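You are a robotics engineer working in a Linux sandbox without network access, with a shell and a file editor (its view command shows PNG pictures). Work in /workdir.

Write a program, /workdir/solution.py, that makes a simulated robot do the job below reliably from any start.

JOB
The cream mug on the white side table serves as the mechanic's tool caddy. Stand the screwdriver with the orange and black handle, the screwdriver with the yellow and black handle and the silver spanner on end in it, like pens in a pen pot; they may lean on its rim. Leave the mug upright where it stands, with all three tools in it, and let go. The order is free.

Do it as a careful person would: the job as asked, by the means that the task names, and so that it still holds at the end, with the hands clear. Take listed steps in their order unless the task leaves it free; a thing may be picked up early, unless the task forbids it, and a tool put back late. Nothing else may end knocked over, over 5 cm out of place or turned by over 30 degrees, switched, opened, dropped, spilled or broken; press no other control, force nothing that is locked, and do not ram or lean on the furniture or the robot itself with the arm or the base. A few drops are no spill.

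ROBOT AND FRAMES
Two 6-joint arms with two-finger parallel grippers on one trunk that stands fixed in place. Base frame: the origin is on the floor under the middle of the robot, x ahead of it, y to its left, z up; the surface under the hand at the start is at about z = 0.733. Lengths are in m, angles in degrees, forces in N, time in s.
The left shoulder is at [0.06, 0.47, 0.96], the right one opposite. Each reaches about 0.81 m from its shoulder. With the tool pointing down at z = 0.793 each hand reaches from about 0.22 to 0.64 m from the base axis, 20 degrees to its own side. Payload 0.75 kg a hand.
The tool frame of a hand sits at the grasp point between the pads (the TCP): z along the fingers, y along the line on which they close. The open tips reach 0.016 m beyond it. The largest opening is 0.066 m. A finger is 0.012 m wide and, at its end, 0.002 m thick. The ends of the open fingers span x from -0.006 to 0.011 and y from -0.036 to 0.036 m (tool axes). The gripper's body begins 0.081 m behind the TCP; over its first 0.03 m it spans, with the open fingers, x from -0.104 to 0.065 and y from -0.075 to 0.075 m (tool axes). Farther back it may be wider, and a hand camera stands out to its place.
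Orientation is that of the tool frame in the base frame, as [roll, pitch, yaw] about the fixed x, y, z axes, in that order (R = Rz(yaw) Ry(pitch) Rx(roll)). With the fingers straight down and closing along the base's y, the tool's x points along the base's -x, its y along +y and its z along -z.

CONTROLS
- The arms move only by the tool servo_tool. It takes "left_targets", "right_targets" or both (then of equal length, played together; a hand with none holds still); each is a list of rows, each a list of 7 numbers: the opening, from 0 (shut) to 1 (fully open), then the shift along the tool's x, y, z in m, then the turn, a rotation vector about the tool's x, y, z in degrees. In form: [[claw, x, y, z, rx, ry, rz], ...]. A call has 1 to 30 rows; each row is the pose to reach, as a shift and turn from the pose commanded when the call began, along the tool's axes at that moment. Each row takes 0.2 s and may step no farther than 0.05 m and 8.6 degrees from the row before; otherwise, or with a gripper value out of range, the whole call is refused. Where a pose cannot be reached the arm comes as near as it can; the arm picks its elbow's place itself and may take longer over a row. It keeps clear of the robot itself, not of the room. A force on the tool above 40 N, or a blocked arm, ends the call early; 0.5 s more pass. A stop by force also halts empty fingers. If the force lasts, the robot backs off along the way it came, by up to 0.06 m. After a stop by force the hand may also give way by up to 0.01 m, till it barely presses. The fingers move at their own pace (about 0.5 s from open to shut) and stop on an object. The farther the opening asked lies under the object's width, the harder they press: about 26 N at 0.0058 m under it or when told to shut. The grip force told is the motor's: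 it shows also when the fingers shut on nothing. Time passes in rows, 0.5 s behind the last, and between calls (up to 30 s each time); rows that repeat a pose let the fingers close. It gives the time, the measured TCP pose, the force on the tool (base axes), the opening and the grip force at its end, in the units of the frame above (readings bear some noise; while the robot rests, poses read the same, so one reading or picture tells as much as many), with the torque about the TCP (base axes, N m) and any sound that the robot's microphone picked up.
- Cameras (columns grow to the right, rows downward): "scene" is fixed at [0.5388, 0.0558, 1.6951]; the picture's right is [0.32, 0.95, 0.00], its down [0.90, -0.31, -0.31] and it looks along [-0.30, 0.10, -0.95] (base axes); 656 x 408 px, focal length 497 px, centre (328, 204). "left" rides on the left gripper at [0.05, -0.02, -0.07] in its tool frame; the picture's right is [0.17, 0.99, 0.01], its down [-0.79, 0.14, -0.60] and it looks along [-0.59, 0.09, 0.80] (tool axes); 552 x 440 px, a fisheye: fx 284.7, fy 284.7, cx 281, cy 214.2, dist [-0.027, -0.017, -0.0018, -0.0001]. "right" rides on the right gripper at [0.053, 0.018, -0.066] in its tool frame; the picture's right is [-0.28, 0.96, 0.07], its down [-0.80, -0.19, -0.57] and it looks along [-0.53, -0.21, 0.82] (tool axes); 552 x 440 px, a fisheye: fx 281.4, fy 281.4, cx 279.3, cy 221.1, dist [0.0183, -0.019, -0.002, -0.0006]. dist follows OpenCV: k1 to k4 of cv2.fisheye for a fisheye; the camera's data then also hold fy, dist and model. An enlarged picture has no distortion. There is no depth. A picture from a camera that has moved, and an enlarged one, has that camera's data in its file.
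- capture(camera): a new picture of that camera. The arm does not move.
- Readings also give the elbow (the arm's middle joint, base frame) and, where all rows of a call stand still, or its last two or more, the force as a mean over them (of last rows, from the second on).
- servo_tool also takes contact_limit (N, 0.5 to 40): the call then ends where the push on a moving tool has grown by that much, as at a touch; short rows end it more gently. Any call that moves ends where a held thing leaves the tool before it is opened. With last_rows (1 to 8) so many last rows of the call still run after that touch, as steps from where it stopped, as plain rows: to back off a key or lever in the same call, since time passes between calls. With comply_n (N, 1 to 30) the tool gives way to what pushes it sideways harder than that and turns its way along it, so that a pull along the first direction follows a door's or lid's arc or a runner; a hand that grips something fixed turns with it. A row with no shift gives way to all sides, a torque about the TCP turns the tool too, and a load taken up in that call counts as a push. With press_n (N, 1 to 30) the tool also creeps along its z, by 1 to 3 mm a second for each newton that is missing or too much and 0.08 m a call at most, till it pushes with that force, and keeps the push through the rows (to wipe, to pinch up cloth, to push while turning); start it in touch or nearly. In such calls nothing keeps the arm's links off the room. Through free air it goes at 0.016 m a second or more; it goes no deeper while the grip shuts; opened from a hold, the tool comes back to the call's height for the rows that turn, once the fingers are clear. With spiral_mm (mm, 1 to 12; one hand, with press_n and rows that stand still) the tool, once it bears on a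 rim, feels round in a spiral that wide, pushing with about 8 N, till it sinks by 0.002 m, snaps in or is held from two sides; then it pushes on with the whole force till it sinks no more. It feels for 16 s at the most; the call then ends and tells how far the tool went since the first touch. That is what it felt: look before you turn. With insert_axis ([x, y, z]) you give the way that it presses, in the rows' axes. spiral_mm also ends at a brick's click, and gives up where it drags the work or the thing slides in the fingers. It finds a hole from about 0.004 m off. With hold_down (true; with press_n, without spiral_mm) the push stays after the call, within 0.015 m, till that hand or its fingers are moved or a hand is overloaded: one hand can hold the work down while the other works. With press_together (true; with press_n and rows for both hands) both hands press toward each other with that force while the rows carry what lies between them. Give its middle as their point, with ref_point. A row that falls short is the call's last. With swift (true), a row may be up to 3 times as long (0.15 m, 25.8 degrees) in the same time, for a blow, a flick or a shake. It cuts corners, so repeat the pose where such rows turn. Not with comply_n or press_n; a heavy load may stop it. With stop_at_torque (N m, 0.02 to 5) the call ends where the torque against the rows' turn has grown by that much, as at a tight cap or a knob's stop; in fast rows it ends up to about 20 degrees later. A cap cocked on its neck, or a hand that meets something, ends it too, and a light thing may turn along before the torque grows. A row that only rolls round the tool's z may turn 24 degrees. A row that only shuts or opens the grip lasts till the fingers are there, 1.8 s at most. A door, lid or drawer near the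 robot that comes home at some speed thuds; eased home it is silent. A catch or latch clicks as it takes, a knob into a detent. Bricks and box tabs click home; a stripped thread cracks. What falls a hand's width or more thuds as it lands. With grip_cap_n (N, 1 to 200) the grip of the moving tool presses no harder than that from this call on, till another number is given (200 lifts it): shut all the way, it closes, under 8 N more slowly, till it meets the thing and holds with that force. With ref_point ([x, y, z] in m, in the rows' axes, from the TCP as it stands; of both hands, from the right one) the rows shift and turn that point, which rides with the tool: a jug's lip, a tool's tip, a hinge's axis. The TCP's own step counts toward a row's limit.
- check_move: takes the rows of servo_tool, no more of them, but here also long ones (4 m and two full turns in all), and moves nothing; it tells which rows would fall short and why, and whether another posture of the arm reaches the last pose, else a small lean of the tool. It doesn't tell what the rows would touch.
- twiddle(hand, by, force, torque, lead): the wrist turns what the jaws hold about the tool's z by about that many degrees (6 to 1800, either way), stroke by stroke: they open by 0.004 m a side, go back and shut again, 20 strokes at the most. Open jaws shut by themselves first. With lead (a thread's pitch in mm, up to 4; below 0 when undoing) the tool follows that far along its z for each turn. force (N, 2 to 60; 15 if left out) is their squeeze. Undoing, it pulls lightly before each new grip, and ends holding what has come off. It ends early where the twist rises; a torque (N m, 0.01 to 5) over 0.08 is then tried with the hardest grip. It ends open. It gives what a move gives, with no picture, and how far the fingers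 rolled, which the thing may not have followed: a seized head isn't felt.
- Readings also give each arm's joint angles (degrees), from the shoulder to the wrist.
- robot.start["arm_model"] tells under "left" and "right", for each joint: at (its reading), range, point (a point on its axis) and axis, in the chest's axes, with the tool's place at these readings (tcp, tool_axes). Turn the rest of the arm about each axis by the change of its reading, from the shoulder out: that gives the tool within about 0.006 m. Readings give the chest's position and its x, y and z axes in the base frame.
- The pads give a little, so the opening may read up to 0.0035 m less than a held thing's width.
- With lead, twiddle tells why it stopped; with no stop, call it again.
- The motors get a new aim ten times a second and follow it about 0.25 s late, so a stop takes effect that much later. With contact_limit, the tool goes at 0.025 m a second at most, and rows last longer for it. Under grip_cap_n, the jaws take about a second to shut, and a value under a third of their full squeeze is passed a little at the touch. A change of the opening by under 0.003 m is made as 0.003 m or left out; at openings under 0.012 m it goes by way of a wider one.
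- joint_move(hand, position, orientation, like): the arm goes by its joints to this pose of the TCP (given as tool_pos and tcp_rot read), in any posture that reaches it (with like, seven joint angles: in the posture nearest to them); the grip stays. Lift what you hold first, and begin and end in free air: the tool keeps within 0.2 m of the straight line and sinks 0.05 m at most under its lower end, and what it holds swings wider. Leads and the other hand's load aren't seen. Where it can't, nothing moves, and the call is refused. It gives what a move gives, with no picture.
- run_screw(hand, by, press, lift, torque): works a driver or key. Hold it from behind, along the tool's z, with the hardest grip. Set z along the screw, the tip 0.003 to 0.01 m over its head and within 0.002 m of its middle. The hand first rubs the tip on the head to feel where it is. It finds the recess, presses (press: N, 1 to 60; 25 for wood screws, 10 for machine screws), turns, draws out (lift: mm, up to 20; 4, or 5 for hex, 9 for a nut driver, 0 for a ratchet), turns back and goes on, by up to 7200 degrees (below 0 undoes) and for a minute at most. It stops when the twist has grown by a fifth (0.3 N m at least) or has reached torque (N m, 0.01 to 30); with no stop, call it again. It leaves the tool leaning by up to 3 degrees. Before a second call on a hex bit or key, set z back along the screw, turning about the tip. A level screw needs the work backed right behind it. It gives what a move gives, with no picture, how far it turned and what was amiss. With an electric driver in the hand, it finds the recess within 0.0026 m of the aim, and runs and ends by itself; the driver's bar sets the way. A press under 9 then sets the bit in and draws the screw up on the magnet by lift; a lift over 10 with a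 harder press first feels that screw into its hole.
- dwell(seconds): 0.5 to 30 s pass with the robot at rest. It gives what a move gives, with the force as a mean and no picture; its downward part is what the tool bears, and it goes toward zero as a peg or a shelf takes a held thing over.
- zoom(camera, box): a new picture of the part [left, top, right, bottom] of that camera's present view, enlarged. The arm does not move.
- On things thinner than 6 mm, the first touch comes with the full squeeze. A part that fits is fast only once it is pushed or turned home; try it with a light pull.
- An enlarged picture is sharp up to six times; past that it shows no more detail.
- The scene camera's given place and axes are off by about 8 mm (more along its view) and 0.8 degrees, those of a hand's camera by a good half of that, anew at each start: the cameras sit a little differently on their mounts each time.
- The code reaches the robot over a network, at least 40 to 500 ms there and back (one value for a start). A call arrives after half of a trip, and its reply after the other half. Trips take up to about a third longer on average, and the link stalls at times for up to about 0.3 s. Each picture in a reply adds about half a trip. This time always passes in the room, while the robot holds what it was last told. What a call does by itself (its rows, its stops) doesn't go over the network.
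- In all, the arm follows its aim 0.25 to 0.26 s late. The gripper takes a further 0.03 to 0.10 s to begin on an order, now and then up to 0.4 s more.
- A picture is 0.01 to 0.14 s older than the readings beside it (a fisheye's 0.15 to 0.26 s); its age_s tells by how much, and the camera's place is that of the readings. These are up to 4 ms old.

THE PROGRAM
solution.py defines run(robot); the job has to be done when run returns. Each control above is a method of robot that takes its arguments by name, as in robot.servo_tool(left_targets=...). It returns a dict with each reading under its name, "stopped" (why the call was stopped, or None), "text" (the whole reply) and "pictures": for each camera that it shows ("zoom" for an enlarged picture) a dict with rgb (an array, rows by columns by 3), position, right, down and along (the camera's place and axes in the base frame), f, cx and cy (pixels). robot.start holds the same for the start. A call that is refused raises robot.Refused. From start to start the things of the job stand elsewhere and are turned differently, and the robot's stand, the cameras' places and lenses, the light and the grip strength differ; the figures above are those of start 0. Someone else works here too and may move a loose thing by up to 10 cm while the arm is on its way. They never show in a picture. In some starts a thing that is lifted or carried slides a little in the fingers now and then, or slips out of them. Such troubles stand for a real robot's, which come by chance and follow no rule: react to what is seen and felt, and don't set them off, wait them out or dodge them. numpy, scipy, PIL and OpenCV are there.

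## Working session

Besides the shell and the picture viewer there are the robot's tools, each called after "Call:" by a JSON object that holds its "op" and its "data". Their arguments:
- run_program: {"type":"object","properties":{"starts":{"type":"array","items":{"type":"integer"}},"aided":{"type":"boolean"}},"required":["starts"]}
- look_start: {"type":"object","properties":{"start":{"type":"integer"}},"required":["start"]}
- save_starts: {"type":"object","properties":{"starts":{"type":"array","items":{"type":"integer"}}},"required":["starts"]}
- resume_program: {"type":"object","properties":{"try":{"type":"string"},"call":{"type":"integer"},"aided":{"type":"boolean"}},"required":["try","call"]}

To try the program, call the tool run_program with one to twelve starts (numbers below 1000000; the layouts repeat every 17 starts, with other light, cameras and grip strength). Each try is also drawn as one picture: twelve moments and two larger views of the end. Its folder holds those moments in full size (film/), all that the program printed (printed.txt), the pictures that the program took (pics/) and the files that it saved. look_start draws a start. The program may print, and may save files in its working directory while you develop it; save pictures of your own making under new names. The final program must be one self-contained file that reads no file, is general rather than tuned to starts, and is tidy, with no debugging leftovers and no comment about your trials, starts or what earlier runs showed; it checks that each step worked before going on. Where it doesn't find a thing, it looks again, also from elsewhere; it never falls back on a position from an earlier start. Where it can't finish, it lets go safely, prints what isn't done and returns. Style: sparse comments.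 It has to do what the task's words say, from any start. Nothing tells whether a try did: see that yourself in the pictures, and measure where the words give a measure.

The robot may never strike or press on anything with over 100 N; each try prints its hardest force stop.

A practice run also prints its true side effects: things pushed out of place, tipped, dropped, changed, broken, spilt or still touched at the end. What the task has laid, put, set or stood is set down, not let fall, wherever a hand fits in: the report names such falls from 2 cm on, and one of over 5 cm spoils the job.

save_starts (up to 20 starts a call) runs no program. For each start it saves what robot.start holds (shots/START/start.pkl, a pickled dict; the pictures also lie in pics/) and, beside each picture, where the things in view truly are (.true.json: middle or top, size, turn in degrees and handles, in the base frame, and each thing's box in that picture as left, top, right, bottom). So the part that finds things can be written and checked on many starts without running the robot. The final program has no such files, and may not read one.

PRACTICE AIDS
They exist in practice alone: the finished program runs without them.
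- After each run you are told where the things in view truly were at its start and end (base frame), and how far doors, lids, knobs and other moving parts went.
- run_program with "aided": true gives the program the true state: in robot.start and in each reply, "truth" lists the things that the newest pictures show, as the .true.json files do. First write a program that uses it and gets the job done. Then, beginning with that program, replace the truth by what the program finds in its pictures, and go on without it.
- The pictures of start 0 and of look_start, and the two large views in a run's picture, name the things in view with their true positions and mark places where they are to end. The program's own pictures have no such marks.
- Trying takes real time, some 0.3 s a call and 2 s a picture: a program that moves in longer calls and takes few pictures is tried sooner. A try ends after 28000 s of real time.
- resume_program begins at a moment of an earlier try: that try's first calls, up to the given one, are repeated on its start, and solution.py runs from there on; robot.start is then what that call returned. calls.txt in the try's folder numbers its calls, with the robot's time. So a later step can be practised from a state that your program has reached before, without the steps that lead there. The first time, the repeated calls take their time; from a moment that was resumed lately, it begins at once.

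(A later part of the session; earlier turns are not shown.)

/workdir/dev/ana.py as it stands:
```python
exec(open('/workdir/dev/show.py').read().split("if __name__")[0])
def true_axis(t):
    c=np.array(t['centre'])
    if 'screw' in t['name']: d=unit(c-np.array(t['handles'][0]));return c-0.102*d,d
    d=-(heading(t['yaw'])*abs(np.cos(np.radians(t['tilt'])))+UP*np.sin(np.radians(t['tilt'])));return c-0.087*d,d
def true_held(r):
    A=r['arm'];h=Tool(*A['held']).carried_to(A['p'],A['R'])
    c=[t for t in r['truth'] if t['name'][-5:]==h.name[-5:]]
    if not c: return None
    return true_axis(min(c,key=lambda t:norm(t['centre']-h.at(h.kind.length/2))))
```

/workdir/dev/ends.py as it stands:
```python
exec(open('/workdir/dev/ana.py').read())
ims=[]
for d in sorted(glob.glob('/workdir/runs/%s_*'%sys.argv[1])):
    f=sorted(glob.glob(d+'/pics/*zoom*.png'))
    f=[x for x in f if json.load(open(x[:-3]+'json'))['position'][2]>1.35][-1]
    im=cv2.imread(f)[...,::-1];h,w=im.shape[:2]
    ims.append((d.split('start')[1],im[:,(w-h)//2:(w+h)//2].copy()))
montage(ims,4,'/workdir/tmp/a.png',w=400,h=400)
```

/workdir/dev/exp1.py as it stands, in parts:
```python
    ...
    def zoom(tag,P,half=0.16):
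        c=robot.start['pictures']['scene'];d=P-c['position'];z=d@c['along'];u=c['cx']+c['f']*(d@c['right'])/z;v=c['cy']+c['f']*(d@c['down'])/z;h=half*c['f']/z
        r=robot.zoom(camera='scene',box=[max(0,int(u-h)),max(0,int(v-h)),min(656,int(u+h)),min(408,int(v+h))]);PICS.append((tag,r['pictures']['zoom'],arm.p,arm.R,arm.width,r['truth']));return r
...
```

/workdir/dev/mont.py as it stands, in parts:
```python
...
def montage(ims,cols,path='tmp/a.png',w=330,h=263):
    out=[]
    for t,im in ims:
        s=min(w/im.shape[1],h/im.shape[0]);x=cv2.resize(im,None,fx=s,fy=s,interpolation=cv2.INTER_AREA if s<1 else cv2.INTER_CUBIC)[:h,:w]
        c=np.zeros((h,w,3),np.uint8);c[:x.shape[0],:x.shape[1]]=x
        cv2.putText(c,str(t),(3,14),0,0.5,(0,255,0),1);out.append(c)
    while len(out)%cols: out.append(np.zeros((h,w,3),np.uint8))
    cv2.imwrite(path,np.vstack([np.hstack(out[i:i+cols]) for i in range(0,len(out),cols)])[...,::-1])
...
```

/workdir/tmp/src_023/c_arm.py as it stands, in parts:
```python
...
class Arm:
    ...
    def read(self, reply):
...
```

Call:
{"op": "run_program", "data": {"starts": [700,701,702,703,704,705,706,707,708,709,710,711]}}

```text
start 700: the program ran to its end; ended at 183 s after 102 calls; force stops 0; side effects: none; picture: runs/024_start700/film.png
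truly, at the start (base frame, m): cross screwdriver middle [0.278, -0.031, 0.754], turned -162.0 degrees; rod pot top [0.368, 0.247, 0.746], turned 177.0 degrees; cross screwdriver middle [0.452, -0.088, 0.754], turned -66.0 degrees; spanner middle [0.503, 0.198, 0.743], turned 135.0 degrees; mug middle [0.35, 0.248, 0.786], turned 177.0 degrees
truly, at the end (base frame, m): cross screwdriver middle [0.381, 0.237, 0.836], turned 142.0 degrees; rod pot top [0.368, 0.247, 0.746], turned 177.0 degrees; cross screwdriver middle [0.355, 0.254, 0.842], turned 15.0 degrees; spanner middle [0.36, 0.227, 0.819], turned -122.0 degrees
Setback: the spanner is not where it was
All three tools stand in the mug.

start 701: the program ran to its end; ended at 185 s after 106 calls; force stops 0; side effects: none; picture: runs/024_start701/film.png
truly, at the start (base frame, m): cross screwdriver middle [0.226, 0.106, 0.752], turned 178.0 degrees; rod pot top [0.273, 0.28, 0.744], turned -95.0 degrees; cross screwdriver middle [0.379, 0.028, 0.752], turned -80.0 degrees; spanner middle [0.455, 0.449, 0.741], turned -164.0 degrees; mug middle [0.271, 0.262, 0.784], turned -95.0 degrees
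truly, at the end (base frame, m): cross screwdriver middle [0.28, 0.264, 0.834], turned 114.0 degrees; rod pot top [0.273, 0.28, 0.744], turned -95.0 degrees; cross screwdriver middle [0.29, 0.299, 0.833], turned -173.0 degrees; spanner middle [0.258, 0.264, 0.817], turned -147.0 degrees
Setback: the yellow screwdriver is not where it was
All three tools stand in the mug.

start 702: the program ran to its end; ended at 185 s after 93 calls; force stops 0; side effects: none; picture: runs/024_start702/film.png
truly, at the start (base frame, m): cross screwdriver middle [0.458, 0.028, 0.741], turned -25.0 degrees; rod pot top [0.373, 0.181, 0.733], turned -12.0 degrees; cross screwdriver middle [0.51, -0.072, 0.741], turned 4.0 degrees; spanner middle [0.404, 0.383, 0.729], turned -77.0 degrees; mug middle [0.391, 0.177, 0.773], turned -12.0 degrees
truly, at the end (base frame, m): cross screwdriver middle [0.388, 0.18, 0.824], turned 179.0 degrees; rod pot top [0.373, 0.181, 0.733], turned -12.0 degrees; cross screwdriver middle [0.354, 0.168, 0.822], turned -7.0 degrees; spanner middle [0.388, 0.196, 0.806], turned 46.0 degrees
All three tools stand in the mug.

start 703: the program ran to its end; ended at 273 s after 125 calls; force stops 0; side effects: none; picture: runs/024_start703/film.png
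truly, at the start (base frame, m): cross screwdriver middle [0.25, -0.127, 0.749], turned 175.0 degrees; rod pot top [0.366, 0.015, 0.74], turned -4.0 degrees; cross screwdriver middle [0.469, -0.353, 0.749], turned 83.0 degrees; spanner middle [0.594, 0.06, 0.737], turned 124.0 degrees; mug middle [0.384, 0.014, 0.781], turned -4.0 degrees
truly, at the end (base frame, m): cross screwdriver middle [0.374, 0.033, 0.831], turned -136.0 degrees; rod pot top [0.366, 0.015, 0.74], turned -5.0 degrees; cross screwdriver middle [0.35, 0.012, 0.831], turned 4.0 degrees; spanner middle [0.379, -0.001, 0.813], turned -49.0 degrees
Setback: the spanner is not where it was
Setback: the yellow screwdriver lies askew in the fingers
All three tools stand in the mug.

start 704: the program ran to its end; ended at 226 s after 125 calls; force stops 0; side effects: none; picture: runs/024_start704/film.png
truly, at the start (base frame, m): cross screwdriver middle [0.225, 0.154, 0.742], turned 83.0 degrees; rod pot top [0.427, 0.211, 0.734], turned -57.0 degrees; cross screwdriver middle [0.518, -0.014, 0.742], turned -50.0 degrees; spanner middle [0.485, 0.348, 0.731], turned -130.0 degrees; mug middle [0.436, 0.196, 0.774], turned -57.0 degrees
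truly, at the end (base frame, m): cross screwdriver middle [0.436, 0.226, 0.825], turned -91.0 degrees; rod pot top [0.427, 0.211, 0.734], turned -57.0 degrees; cross screwdriver middle [0.434, 0.194, 0.824], turned 142.0 degrees; spanner middle [0.443, 0.226, 0.807], turned 37.0 degrees
Setback: the fingers missed the spanner
All three tools stand in the mug.

start 705: the program ran to its end; ended at 203 s after 109 calls; force stops 0; side effects: none; picture: runs/024_start705/film.png
truly, at the start (base frame, m): cross screwdriver middle [0.32, 0.052, 0.746], turned -47.0 degrees; rod pot top [0.49, 0.22, 0.738], turned -11.0 degrees; cross screwdriver middle [0.469, -0.092, 0.746], turned -93.0 degrees; spanner middle [0.488, 0.429, 0.735], turned 86.0 degrees; mug middle [0.508, 0.217, 0.778], turned -11.0 degrees
truly, at the end (base frame, m): cross screwdriver middle [0.508, 0.217, 0.828], turned 155.0 degrees; rod pot top [0.49, 0.22, 0.738], turned -11.0 degrees; cross screwdriver middle [0.489, 0.239, 0.828], turned -107.0 degrees; spanner middle [0.489, 0.198, 0.811], turned -107.0 degrees
All three tools stand in the mug.

start 706: the program ran to its end; ended at 267 s after 135 calls; force stops 0; side effects: none; picture: runs/024_start706/film.png
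truly, at the start (base frame, m): cross screwdriver middle [0.296, -0.032, 0.744], turned -117.0 degrees; rod pot top [0.549, 0.093, 0.736], turned 51.0 degrees; cross screwdriver middle [0.481, -0.091, 0.744], turned -35.0 degrees; spanner middle [0.418, 0.246, 0.733], turned 121.0 degrees; mug middle [0.56, 0.107, 0.776], turned 51.0 degrees
truly, at the end (base frame, m): cross screwdriver middle [0.539, 0.106, 0.824], turned -63.0 degrees; rod pot top [0.556, 0.092, 0.736], turned 60.0 degrees; cross screwdriver middle [0.557, 0.071, 0.826], turned 103.0 degrees; spanner middle [0.565, 0.112, 0.809], turned 57.0 degrees
Setback: the yellow screwdriver is not where it was
Setback: stopped in row 10 (left hand): the held thing left the tool; the commanded pose is now the measured one
All three tools stand in the mug.

start 707: the program ran to its end; ended at 274 s after 129 calls; force stops 0; side effects: none; picture: runs/024_start707/film.png
truly, at the start (base frame, m): cross screwdriver middle [0.297, 0.096, 0.742], turned -55.0 degrees; rod pot top [0.309, 0.283, 0.734], turned 180.0 degrees; cross screwdriver middle [0.509, 0.047, 0.742], turned 157.0 degrees; spanner middle [0.325, 0.439, 0.731], turned -12.0 degrees; mug middle [0.291, 0.284, 0.774], turned 180.0 degrees
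truly, at the end (base frame, m): cross screwdriver middle [0.313, 0.267, 0.824], turned 106.0 degrees; rod pot top [0.309, 0.284, 0.734], turned 180.0 degrees; cross screwdriver middle [0.324, 0.305, 0.821], turned -155.0 degrees; spanner middle [0.29, 0.274, 0.807], turned -162.0 degrees
All three tools stand in the mug.

start 708: the program ran to its end; ended at 253 s after 127 calls; force stops 0; side effects: none; picture: runs/024_start708/film.png
truly, at the start (base frame, m): cross screwdriver middle [0.417, -0.072, 0.745], turned 82.0 degrees; rod pot top [0.423, 0.27, 0.737], turned 144.0 degrees; cross screwdriver middle [0.517, -0.065, 0.745], turned -96.0 degrees; spanner middle [0.591, 0.462, 0.734], turned 175.0 degrees; mug middle [0.408, 0.28, 0.777], turned 144.0 degrees
truly, at the end (base frame, m): cross screwdriver middle [0.441, 0.268, 0.827], turned 162.0 degrees; rod pot top [0.423, 0.27, 0.737], turned 144.0 degrees; cross screwdriver middle [0.414, 0.306, 0.827], turned -32.0 degrees; spanner middle [0.423, 0.249, 0.81], turned -102.0 degrees
All three tools stand in the mug.

start 709: the program ran to its end; ended at 251 s after 128 calls; force stops 0; side effects: none; picture: runs/024_start709/film.png
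truly, at the start (base frame, m): cross screwdriver middle [0.288, 0.026, 0.75], turned 113.0 degrees; rod pot top [0.492, 0.148, 0.742], turned -100.0 degrees; cross screwdriver middle [0.537, -0.01, 0.75], turned 179.0 degrees; spanner middle [0.504, 0.251, 0.738], turned -14.0 degrees; mug middle [0.489, 0.13, 0.782], turned -100.0 degrees
truly, at the end (base frame, m): cross screwdriver middle [0.478, 0.136, 0.832], turned 64.0 degrees; cross screwdriver middle [0.478, 0.171, 0.832], turned -11.0 degrees; spanner middle [0.513, 0.146, 0.814], turned 2.0 degrees
All three tools stand in the mug.

start 710: the program ran to its end; ended at 213 s after 113 calls; force stops 0; side effects: none; picture: runs/024_start710/film.png
truly, at the start (base frame, m): cross screwdriver middle [0.266, -0.005, 0.756], turned 170.0 degrees; rod pot top [0.24, 0.229, 0.748], turned 29.0 degrees; cross screwdriver middle [0.546, 0.031, 0.756], turned 41.0 degrees; spanner middle [0.528, 0.366, 0.745], turned -43.0 degrees; mug middle [0.255, 0.237, 0.788], turned 29.0 degrees
truly, at the end (base frame, m): cross screwdriver middle [0.248, 0.215, 0.838], turned 132.0 degrees; rod pot top [0.24, 0.229, 0.748], turned 29.0 degrees; cross screwdriver middle [0.222, 0.242, 0.839], turned 4.0 degrees; spanner middle [0.244, 0.208, 0.821], turned -86.0 degrees
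All three tools stand in the mug.

start 711: the program ran to its end; ended at 222 s after 124 calls; force stops 0; side effects: none; picture: runs/024_start711/film.png
truly, at the start (base frame, m): cross screwdriver middle [0.349, -0.056, 0.755], turned -88.0 degrees; rod pot top [0.338, 0.249, 0.747], turned 137.0 degrees; cross screwdriver middle [0.539, -0.004, 0.755], turned 41.0 degrees; spanner middle [0.518, 0.192, 0.744], turned 151.0 degrees; mug middle [0.325, 0.261, 0.787], turned 137.0 degrees
truly, at the end (base frame, m): cross screwdriver middle [0.351, 0.237, 0.837], turned 142.0 degrees; rod pot top [0.338, 0.249, 0.747], turned 137.0 degrees; cross screwdriver middle [0.325, 0.269, 0.838], turned -11.0 degrees; spanner middle [0.333, 0.228, 0.82], turned -114.0 degrees
Setback: stopped in row 5 (left hand): the held thing left the tool; the commanded pose is now the measured one
All three tools stand in the mug.
```

```bash
cd /workdir && cp solution.py tmp/final_024.py && python dev/ends.py 024
```

```text
(no output)
```

View /workdir/tmp/a.png

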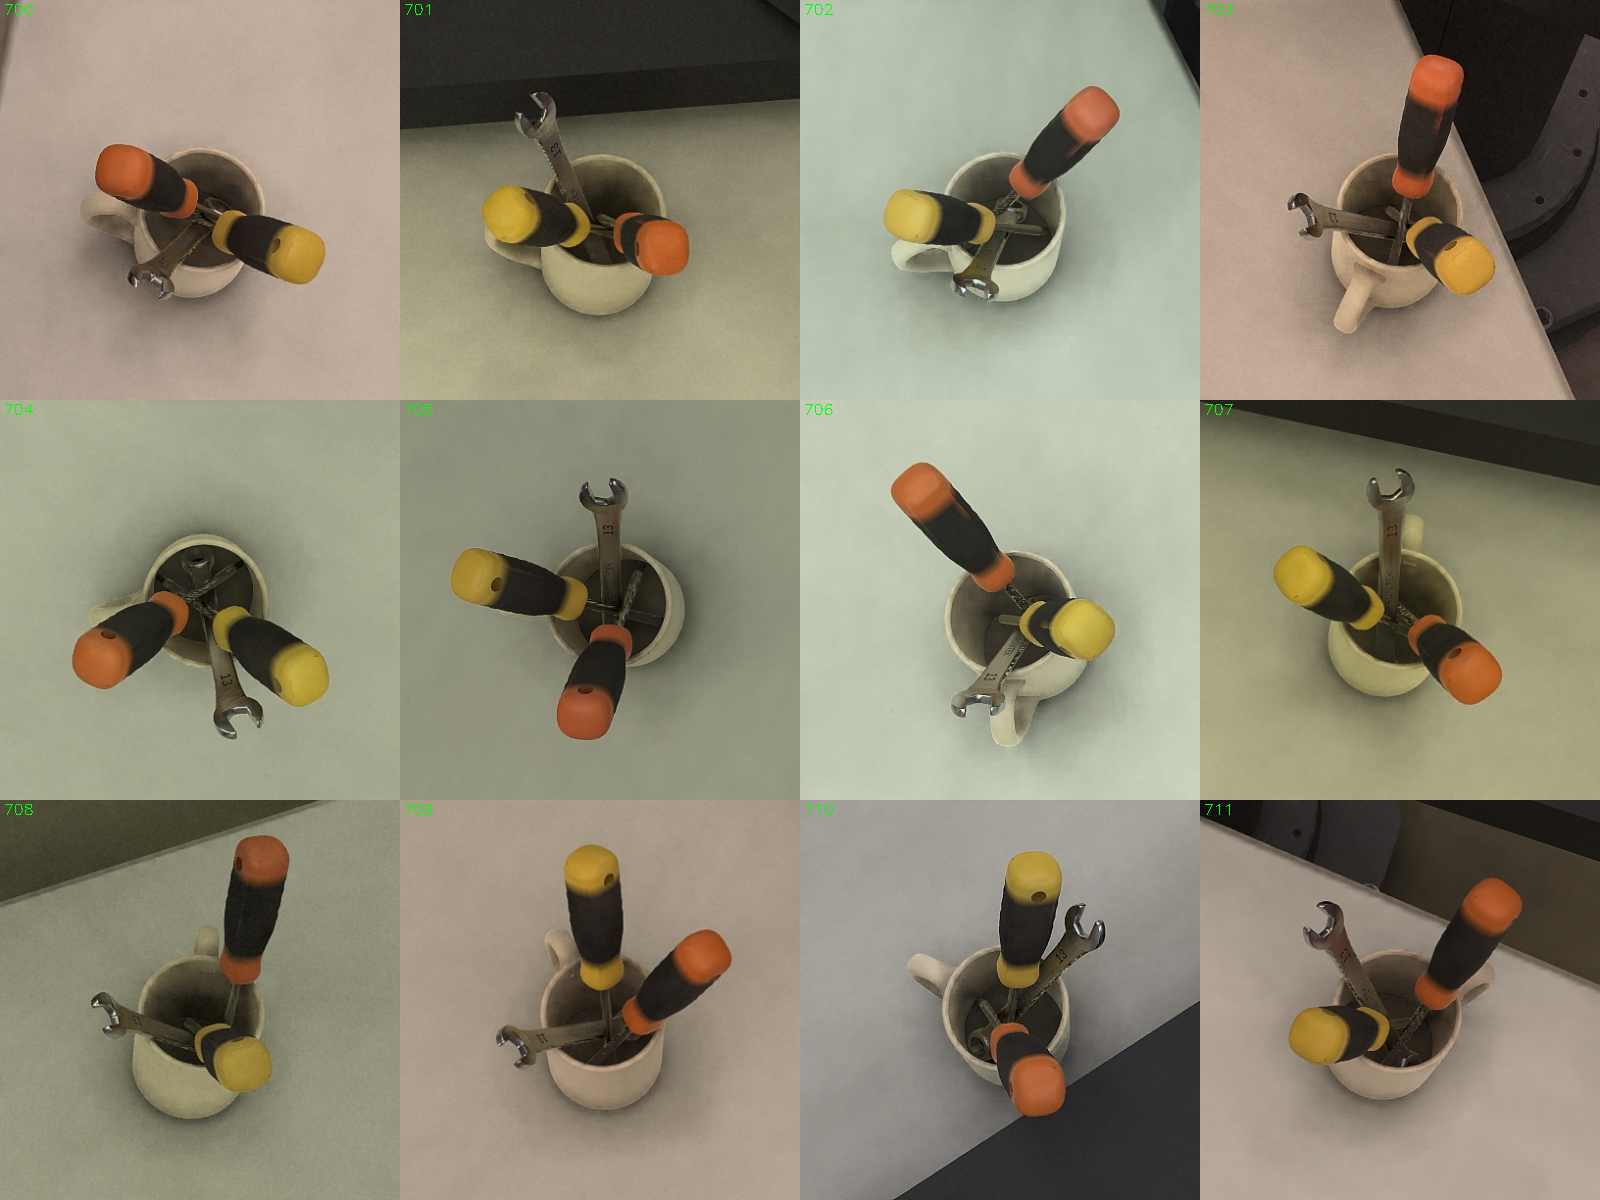

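View /workdir/runs/024_start706/film.png

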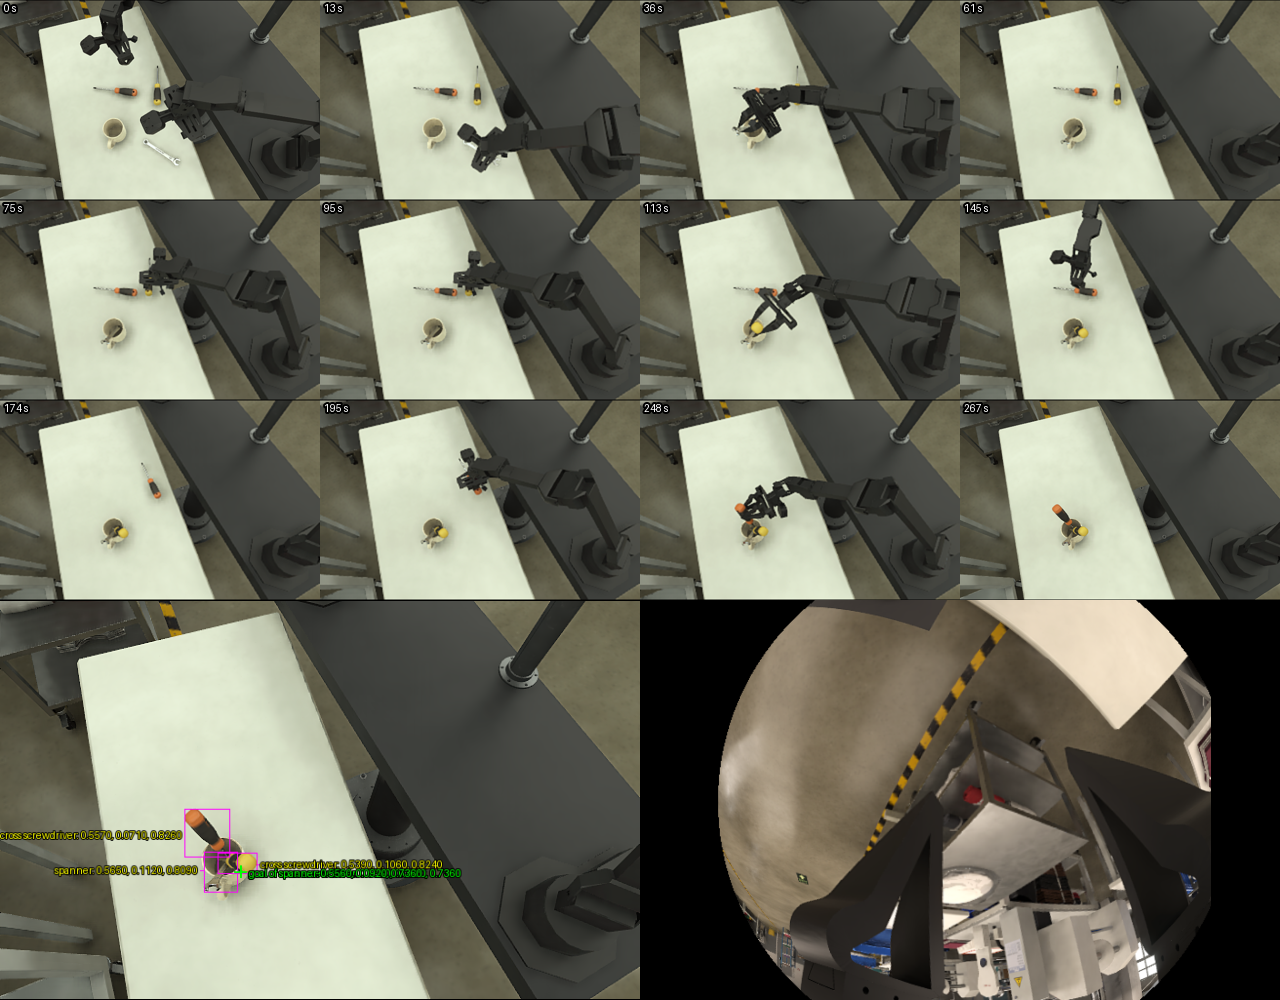

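```bash
cd /workdir && head -32 runs/024_start704/calls.txt | cut -c1-170; ls runs/024_start704/pics | grep png | head -20; echo; cut -c1-110 runs/024_start703/calls.txt | sed -n 55,100p; ls runs/024_start703/pics | grep png | tr '\n' ' '
```

```text
1 2.2 s servo_tool
2 6.9 s servo_tool
3 7.0 s capture
4 7.2 s zoom
5 14.5 s servo_tool
6 14.5 s capture
7 15.8 s servo_tool
8 17.2 s servo_tool
9 17.2 s capture
10 18.8 s servo_tool
11 19.8 s servo_tool
12 22.8 s servo_tool
13 25.5 s servo_tool
14 26.9 s servo_tool
15 28.6 s servo_tool
16 30.2 s servo_tool
17 33.1 s servo_tool
18 34.7 s servo_tool
19 37.1 s servo_tool
20 40.5 s servo_tool
21 40.5 s capture
22 40.7 s zoom
23 46.1 s servo_tool
24 46.2 s capture
25 47.5 s servo_tool
26 48.7 s servo_tool
27 48.7 s capture
28 50.4 s servo_tool
29 51.6 s servo_tool
30 54.6 s servo_tool
31 56.8 s servo_tool
32 58.5 s servo_tool
000_left.png
000_right.png
000_scene.png
004_scene.png
005_zoom.png
008_left.png
011_left.png
027_scene.png
028_zoom.png
031_left.png
034_left.png
045_scene.png
046_zoom.png
049_left.png
052_left.png
060_left.png
063_left.png
066_left.png
070_left.png
075_left.png

55 121.1 s servo_tool
56 121.5 s capture
57 124.2 s servo_tool
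58 125.8 s servo_tool
59 129.1 s servo_tool
60 132.0 s servo_tool
61 134.7 s servo_tool
62 141.6 s servo_tool
63 142.9 s servo_tool
64 143.3 s capture
65 143.9 s zoom
66 153.8 s servo_tool
67 154.9 s servo_tool
68 155.3 s capture
69 157.0 s servo_tool
70 158.3 s servo_tool
71 158.6 s capture
72 160.4 s servo_tool
73 161.9 s servo_tool
74 165.2 s servo_tool
75 167.5 s servo_tool
76 169.4 s servo_tool
77 169.8 s capture
78 174.6 s servo_tool
79 174.9 s capture
80 177.3 s servo_tool
81 180.4 s servo_tool
82 180.8 s capture
83 183.0 s servo_tool
84 185.3 s servo_tool
85 185.7 s capture
86 187.9 s servo_tool
87 190.0 s servo_tool
88 192.8 s servo_tool
89 193.2 s capture
90 196.9 s servo_tool
91 198.6 s servo_tool
92 201.2 s servo_tool
93 208.2 s servo_tool
94 210.5 s servo_tool
95 210.9 s capture
96 211.6 s zoom
97 218.9 s servo_tool
98 219.3 s capture
99 221.1 s servo_tool
100 222.4 s servo_tool
000_left.png 000_right.png 000_scene.png 004_scene.png 005_zoom.png 008_left.png 011_left.png 016_scene.png 017_zoom.png 020_left.png 023_left.png 031_left.png 034_left.png 038_left.png 042_left.png 047_left.png 054_scene.png 055_zoom.png 059_right.png 062_right.png 072_right.png 083_scene.png 084_zoom.png 088_right.png 091_right.png 098_right.png 101_right.png 104_right.png 108_right.png 112_right.png 120_scene.png 121_zoom.png 123_right.png 127_right.png 133_right.png 136_right.png 139_right.png 142_right.png 147_right.png 153_scene.png 154_zoom.png 
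```

Call:
{"op": "run_program", "data": {"starts": [712,713,714,715,716,717,718,719,720,721,722,723]}}

```text
start 712: the program ran to its end; ended at 248 s after 118 calls; force stops 0; side effects: none; picture: runs/025_start712/film.png
truly, at the start (base frame, m): cross screwdriver middle [0.259, 0.054, 0.757], turned -85.0 degrees; rod pot top [0.305, 0.235, 0.749], turned 83.0 degrees; cross screwdriver middle [0.58, 0.061, 0.757], turned -52.0 degrees; spanner middle [0.464, 0.455, 0.746], turned -2.0 degrees; mug middle [0.307, 0.253, 0.789], turned 83.0 degrees
truly, at the end (base frame, m): cross screwdriver middle [0.294, 0.221, 0.839], turned 54.0 degrees; cross screwdriver middle [0.306, 0.272, 0.838], turned -81.0 degrees; spanner middle [0.318, 0.218, 0.822], turned -47.0 degrees
Setback: the orange screwdriver is not where it was
All three tools stand in the mug.

start 713: the program ran to its end; ended at 280 s after 137 calls; force stops 0; side effects: none; picture: runs/025_start713/film.png
truly, at the start (base frame, m): cross screwdriver middle [0.379, -0.066, 0.756], turned 103.0 degrees; rod pot top [0.468, 0.214, 0.747], turned -177.0 degrees; cross screwdriver middle [0.507, -0.157, 0.756], turned 79.0 degrees; spanner middle [0.522, 0.356, 0.744], turned 24.0 degrees; mug middle [0.45, 0.214, 0.788], turned -177.0 degrees
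truly, at the end (base frame, m): cross screwdriver middle [0.451, 0.21, 0.837], turned 13.0 degrees; rod pot top [0.469, 0.215, 0.747], turned -177.0 degrees; cross screwdriver middle [0.49, 0.221, 0.838], turned 151.0 degrees; spanner middle [0.458, 0.196, 0.82], turned -111.0 degrees
Setback: the spanner is not where it was
All three tools stand in the mug.

start 714: the program ran to its end; ended at 276 s after 141 calls; force stops 0; side effects: none; picture: runs/025_start714/film.png
truly, at the start (base frame, m): cross screwdriver middle [0.399, -0.02, 0.749], turned -167.0 degrees; rod pot top [0.405, 0.3, 0.74], turned 152.0 degrees; cross screwdriver middle [0.506, 0.2, 0.749], turned 164.0 degrees; spanner middle [0.319, 0.448, 0.737], turned 143.0 degrees; mug middle [0.389, 0.308, 0.781], turned 152.0 degrees
truly, at the end (base frame, m): cross screwdriver middle [0.42, 0.291, 0.83], turned 160.0 degrees; rod pot top [0.405, 0.3, 0.74], turned 152.0 degrees; cross screwdriver middle [0.393, 0.309, 0.834], turned 7.0 degrees; spanner middle [0.399, 0.279, 0.813], turned -116.0 degrees
Setback: the spanner is not where it was
All three tools stand in the mug.

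start 715: the program ran to its end; ended at 221 s after 110 calls; force stops 0; side effects: none; picture: runs/025_start715/film.png
truly, at the start (base frame, m): cross screwdriver middle [0.371, -0.106, 0.747], turned -81.0 degrees; rod pot top [0.574, 0.154, 0.739], turned -100.0 degrees; cross screwdriver middle [0.462, -0.047, 0.747], turned 84.0 degrees; spanner middle [0.452, 0.319, 0.735], turned -53.0 degrees; mug middle [0.57, 0.137, 0.779], turned -100.0 degrees
truly, at the end (base frame, m): cross screwdriver middle [0.584, 0.168, 0.829], turned -132.0 degrees; cross screwdriver middle [0.546, 0.154, 0.829], turned -11.0 degrees; spanner middle [0.589, 0.138, 0.812], turned -66.0 degrees
All three tools stand in the mug.

start 716: the program ran to its end; ended at 279 s after 129 calls; force stops 0; side effects: none; picture: runs/025_start716/film.png
truly, at the start (base frame, m): cross screwdriver middle [0.277, 0.099, 0.741], turned -14.0 degrees; rod pot top [0.27, 0.273, 0.732], turned -141.0 degrees; cross screwdriver middle [0.52, 0.021, 0.741], turned 93.0 degrees; spanner middle [0.488, 0.36, 0.729], turned 23.0 degrees; mug middle [0.256, 0.261, 0.773], turned -141.0 degrees
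truly, at the end (base frame, m): cross screwdriver middle [0.271, 0.252, 0.821], turned 103.0 degrees; rod pot top [0.271, 0.273, 0.732], turned -142.0 degrees; cross screwdriver middle [0.29, 0.287, 0.822], turned 176.0 degrees; spanner middle [0.252, 0.262, 0.805], turned -157.0 degrees
All three tools stand in the mug.

start 717: the program ran to its end; ended at 223 s after 112 calls; force stops 0; side effects: none; picture: runs/025_start717/film.png
truly, at the start (base frame, m): cross screwdriver middle [0.278, -0.031, 0.754], turned -162.0 degrees; rod pot top [0.368, 0.247, 0.746], turned 177.0 degrees; cross screwdriver middle [0.452, -0.088, 0.754], turned -66.0 degrees; spanner middle [0.503, 0.198, 0.743], turned 135.0 degrees; mug middle [0.35, 0.248, 0.786], turned 177.0 degrees
truly, at the end (base frame, m): cross screwdriver middle [0.385, 0.241, 0.836], turned 151.0 degrees; rod pot top [0.368, 0.247, 0.746], turned 176.0 degrees; cross screwdriver middle [0.37, 0.273, 0.836], turned -141.0 degrees; spanner middle [0.362, 0.227, 0.819], turned -120.0 degrees
All three tools stand in the mug.

start 718: the program ran to its end; ended at 176 s after 94 calls; force stops 0; side effects: none; picture: runs/025_start718/film.png
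truly, at the start (base frame, m): cross screwdriver middle [0.226, 0.106, 0.752], turned 178.0 degrees; rod pot top [0.273, 0.28, 0.744], turned -95.0 degrees; cross screwdriver middle [0.379, 0.028, 0.752], turned -80.0 degrees; spanner middle [0.455, 0.449, 0.741], turned -164.0 degrees; mug middle [0.271, 0.262, 0.784], turned -95.0 degrees
truly, at the end (base frame, m): cross screwdriver middle [0.288, 0.271, 0.834], turned 131.0 degrees; rod pot top [0.273, 0.281, 0.744], turned -95.0 degrees; cross screwdriver middle [0.262, 0.29, 0.837], turned 4.0 degrees; spanner middle [0.262, 0.261, 0.817], turned -127.0 degrees
All three tools stand in the mug.

start 719: the program ran to its end; ended at 222 s after 111 calls; force stops 0; side effects: none; picture: runs/025_start719/film.png
truly, at the start (base frame, m): cross screwdriver middle [0.458, 0.028, 0.741], turned -25.0 degrees; rod pot top [0.373, 0.181, 0.733], turned -12.0 degrees; cross screwdriver middle [0.51, -0.072, 0.741], turned 4.0 degrees; spanner middle [0.404, 0.383, 0.729], turned -77.0 degrees; mug middle [0.391, 0.177, 0.773], turned -12.0 degrees
truly, at the end (base frame, m): cross screwdriver middle [0.366, 0.195, 0.823], turned -68.0 degrees; rod pot top [0.373, 0.179, 0.733], turned -10.0 degrees; cross screwdriver middle [0.358, 0.158, 0.823], turned 8.0 degrees; spanner middle [0.385, 0.198, 0.806], turned 48.0 degrees
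Setback: the yellow screwdriver lies askew in the fingers
All three tools stand in the mug.

start 720: the program ran to its end; ended at 345 s after 169 calls; force stops 0; side effects: none; picture: runs/025_start720/film.png
truly, at the start (base frame, m): cross screwdriver middle [0.25, -0.127, 0.749], turned 175.0 degrees; rod pot top [0.366, 0.015, 0.74], turned -4.0 degrees; cross screwdriver middle [0.469, -0.353, 0.749], turned 83.0 degrees; spanner middle [0.594, 0.06, 0.737], turned 124.0 degrees; mug middle [0.384, 0.014, 0.781], turned -4.0 degrees
truly, at the end (base frame, m): cross screwdriver middle [0.377, 0.031, 0.831], turned -102.0 degrees; cross screwdriver middle [0.381, 0.007, 0.831], turned 158.0 degrees; spanner middle [0.359, -0.005, 0.813], turned -115.0 degrees
Setback: the spanner is not where it was
Setback: the fingers missed the spanner
Setback: stopped in row 6 (right hand): the held thing left the tool; the commanded pose is now the measured one
All three tools stand in the mug.

start 721: the program ran to its end; ended at 189 s after 103 calls; force stops 0; side effects: none; picture: runs/025_start721/film.png
truly, at the start (base frame, m): cross screwdriver middle [0.225, 0.154, 0.742], turned 83.0 degrees; rod pot top [0.427, 0.211, 0.734], turned -57.0 degrees; cross screwdriver middle [0.518, -0.014, 0.742], turned -50.0 degrees; spanner middle [0.485, 0.348, 0.731], turned -130.0 degrees; mug middle [0.436, 0.196, 0.774], turned -57.0 degrees
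truly, at the end (base frame, m): cross screwdriver middle [0.443, 0.204, 0.823], turned 167.0 degrees; rod pot top [0.426, 0.211, 0.734], turned -57.0 degrees; cross screwdriver middle [0.404, 0.21, 0.824], turned 45.0 degrees; spanner middle [0.446, 0.22, 0.807], turned 33.0 degrees
Setback: the spanner is not where it was
All three tools stand in the mug.

start 722: the program ran to its end; ended at 316 s after 164 calls; force stops 0; side effects: none; picture: runs/025_start722/film.png
truly, at the start (base frame, m): cross screwdriver middle [0.32, 0.052, 0.746], turned -47.0 degrees; rod pot top [0.49, 0.22, 0.738], turned -11.0 degrees; cross screwdriver middle [0.469, -0.092, 0.746], turned -93.0 degrees; spanner middle [0.488, 0.429, 0.735], turned 86.0 degrees; mug middle [0.508, 0.217, 0.778], turned -11.0 degrees
truly, at the end (base frame, m): cross screwdriver middle [0.493, 0.236, 0.828], turned -91.0 degrees; rod pot top [0.491, 0.219, 0.738], turned -10.0 degrees; cross screwdriver middle [0.493, 0.21, 0.833], turned 142.0 degrees; spanner middle [0.512, 0.228, 0.812], turned 11.0 degrees
Setback: the spanner is not where it was
Setback: stopped in row 4 (left hand): the held thing left the tool; the commanded pose is now the measured one
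Setback: stopped in row 5 (left hand): the held thing left the tool; the commanded pose is now the measured one
Setback: stopped in row 5 (left hand): the held thing left the tool; the commanded pose is now the measured one
All three tools stand in the mug.

start 723: the program ran to its end; ended at 236 s after 118 calls; force stops 0; side effects: none; picture: runs/025_start723/film.png
truly, at the start (base frame, m): cross screwdriver middle [0.296, -0.032, 0.744], turned -117.0 degrees; cross screwdriver middle [0.481, -0.091, 0.744], turned -35.0 degrees; spanner middle [0.418, 0.247, 0.733], turned 121.0 degrees; mug middle [0.56, 0.107, 0.776], turned 51.0 degrees
truly, at the end (base frame, m): cross screwdriver middle [0.564, 0.084, 0.826], turned 149.0 degrees; cross screwdriver middle [0.549, 0.117, 0.824], turned -105.0 degrees; spanner middle [0.557, 0.074, 0.809], turned -75.0 degrees
All three tools stand in the mug.
```

```bash
cd /workdir && python dev/ends.py 025; cp tmp/a.png tmp/e025.png; for s in 719 720; do ls runs/025_start$s/pics | grep png | tr '\n' ' '; echo; done
python - <<'P'
exec(open('/workdir/dev/ana.py').read())
L=['024_start704/pics/008_left','024_start704/pics/011_left','024_start704/pics/004_scene','024_start704/pics/027_scene','024_start703/pics/059_right','024_start703/pics/062_right','024_start703/pics/072_right','024_start703/pics/083_scene']
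montage([(l[9:],cv2.imread('/workdir/runs/'+l+'.png')[...,::-1].copy()) for l in L],4,'/workdir/tmp/a.png',w=480,h=380)
P
```

```text
000_left.png 000_right.png 000_scene.png 004_scene.png 005_zoom.png 008_left.png 011_left.png 019_left.png 023_left.png 027_left.png 030_left.png 035_left.png 042_scene.png 043_zoom.png 046_left.png 049_left.png 057_left.png 067_scene.png 068_zoom.png 071_left.png 074_left.png 081_left.png 084_left.png 087_left.png 091_left.png 096_left.png 102_scene.png 103_zoom.png 105_right.png 109_right.png 116_right.png 118_right.png 122_right.png 125_right.png 130_right.png 136_scene.png 137_zoom.png 
000_left.png 000_right.png 000_scene.png 004_scene.png 005_zoom.png 008_left.png 011_left.png 015_scene.png 016_zoom.png 019_left.png 022_left.png 034_scene.png 035_zoom.png 038_left.png 041_left.png 058_scene.png 059_zoom.png 062_left.png 065_left.png 073_left.png 076_left.png 079_left.png 083_left.png 088_left.png 094_scene.png 095_zoom.png 098_right.png 101_right.png 118_scene.png 119_zoom.png 123_right.png 126_right.png 133_right.png 137_right.png 140_right.png 143_right.png 148_right.png 154_scene.png 155_zoom.png 157_right.png 160_right.png 167_right.png 170_scene.png 171_zoom.png 173_right.png 176_right.png 183_right.png 185_right.png 188_right.png 192_right.png 196_right.png 202_scene.png 203_zoom.png 
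```

View /workdir/tmp/e025.png

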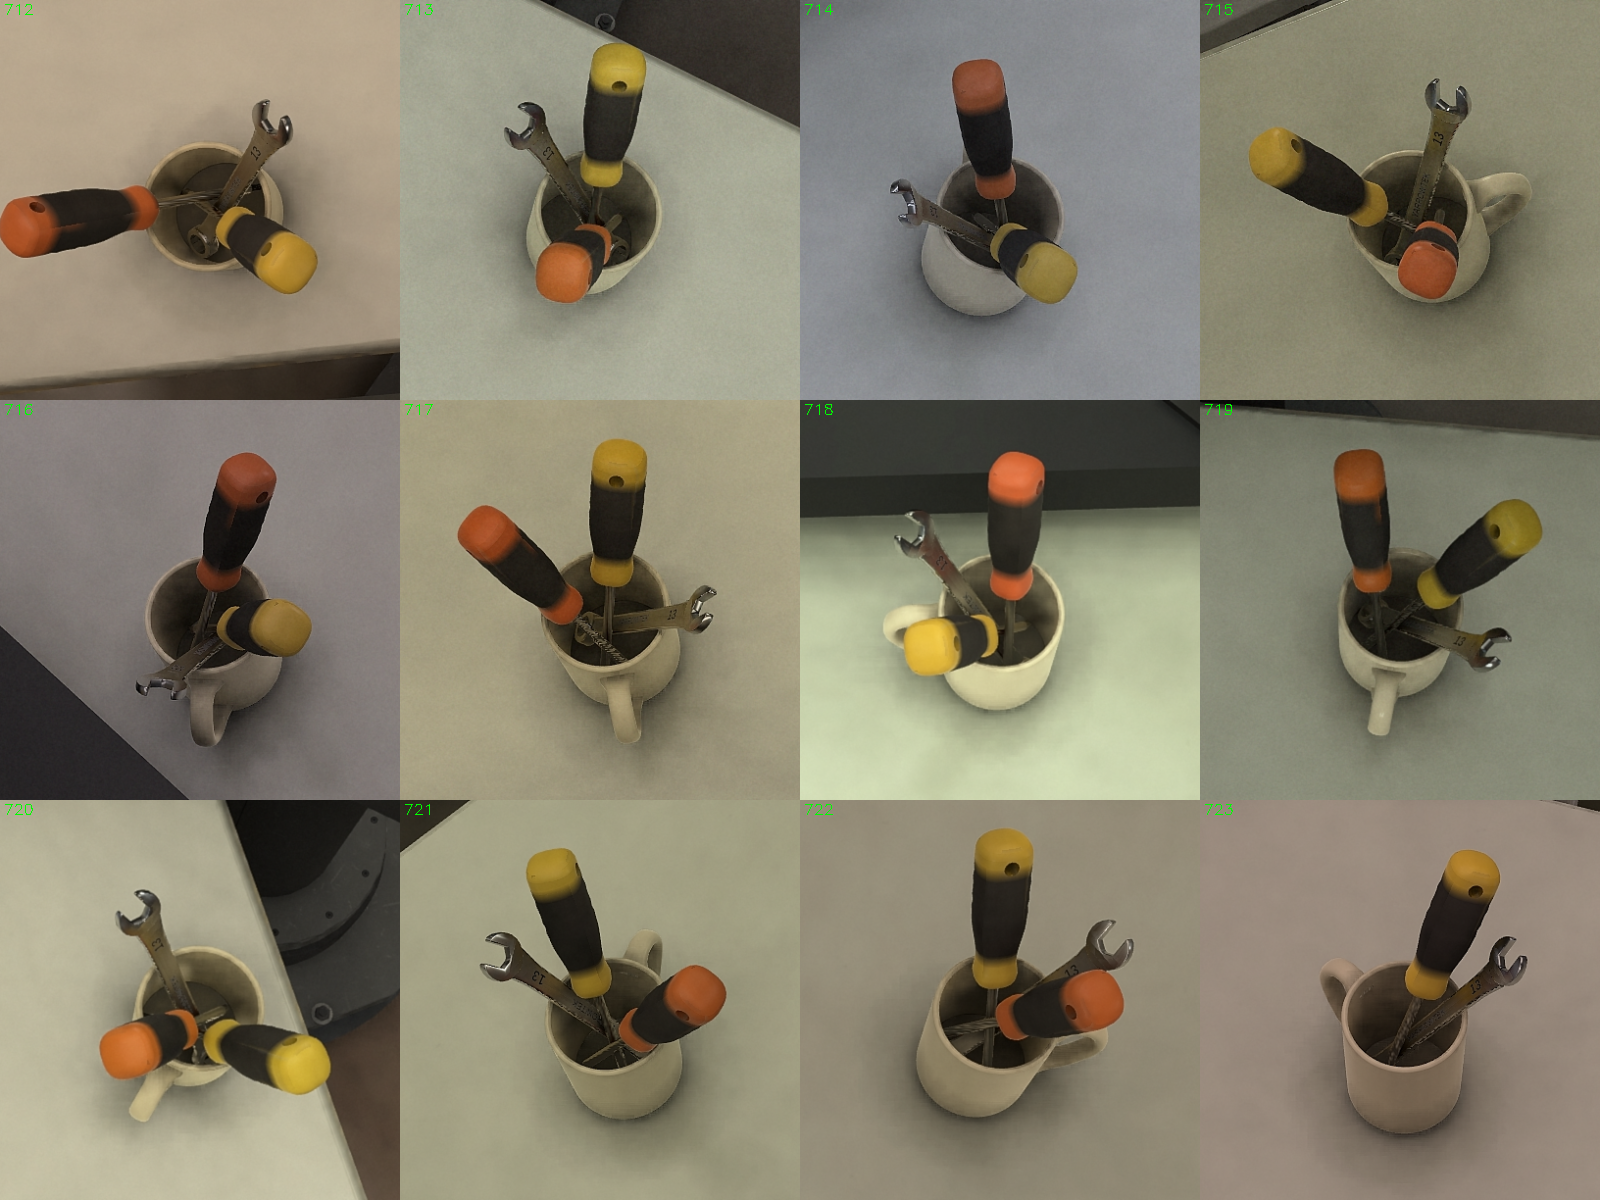

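View /workdir/tmp/a.png

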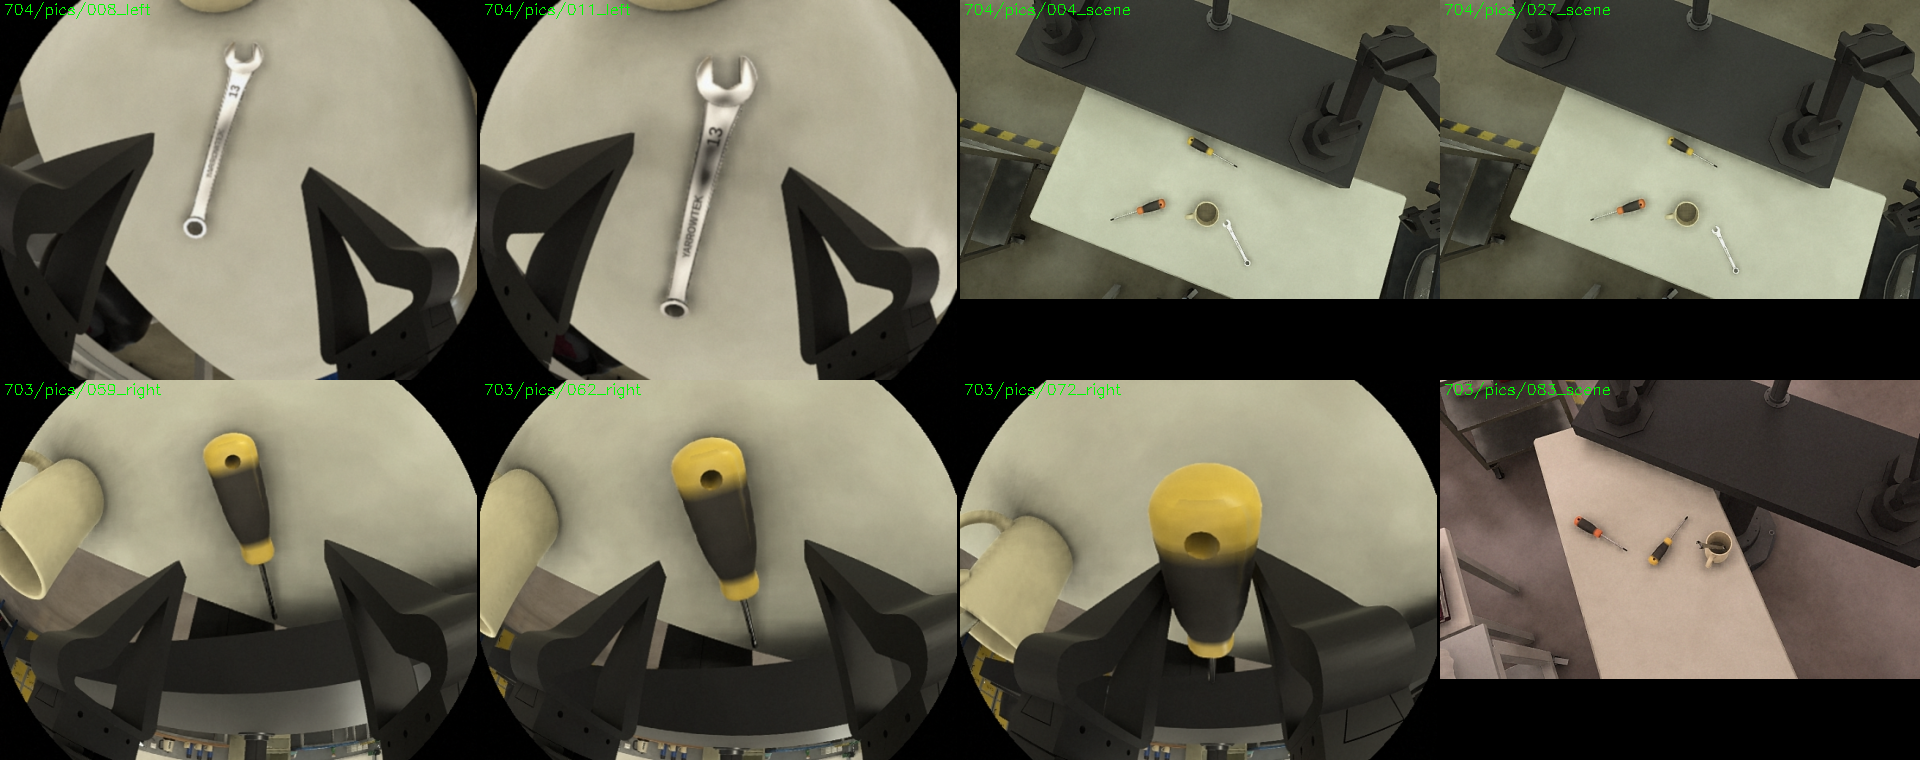

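```bash
cd /workdir && ls runs/025_start723/pics | grep png | tr '\n' ' '; echo; tail -5 runs/025_start723/calls.txt; cat runs/025_start723/printed.txt; sed -n 28,38p runs/024_start704/calls.txt
python - <<'P'
exec(open('/workdir/dev/ana.py').read())
z=sorted(glob.glob('/workdir/runs/025_start723/pics/*zoom.png'))[-1][14:-4]
L=['024_start704/pics/031_left','024_start704/pics/034_left','024_start704/pics/045_scene','025_start719/pics/057_left','025_start720/pics/019_left','025_start720/pics/022_left','025_start720/pics/034_scene',z]
montage([(l[9:],cv2.imread('/workdir/runs/'+l+'.png')[...,::-1].copy()) for l in L],4,'/workdir/tmp/a.png',w=480,h=380)
P
```

```text
000_left.png 000_right.png 000_scene.png 004_scene.png 005_zoom.png 008_left.png 011_left.png 019_left.png 022_left.png 025_left.png 029_left.png 034_left.png 041_scene.png 042_zoom.png 045_left.png 048_left.png 056_left.png 060_left.png 064_left.png 067_left.png 073_left.png 079_scene.png 080_zoom.png 083_right.png 086_right.png 101_scene.png 102_zoom.png 105_left.png 108_left.png 115_left.png 119_left.png 122_left.png 125_left.png 130_left.png 136_scene.png 138_left.png 140_left.png 143_left.png 144_zoom.png 
114 222.5 s capture
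115 227.8 s servo_tool
116 227.9 s capture
117 228.3 s zoom
118 236.3 s servo_tool
All three tools stand in the mug.
28 50.4 s servo_tool
29 51.6 s servo_tool
30 54.6 s servo_tool
31 56.8 s servo_tool
32 58.5 s servo_tool
33 61.1 s servo_tool
34 64.5 s servo_tool
35 64.5 s capture
36 64.7 s zoom
37 70.4 s servo_tool
38 70.5 s capture
```

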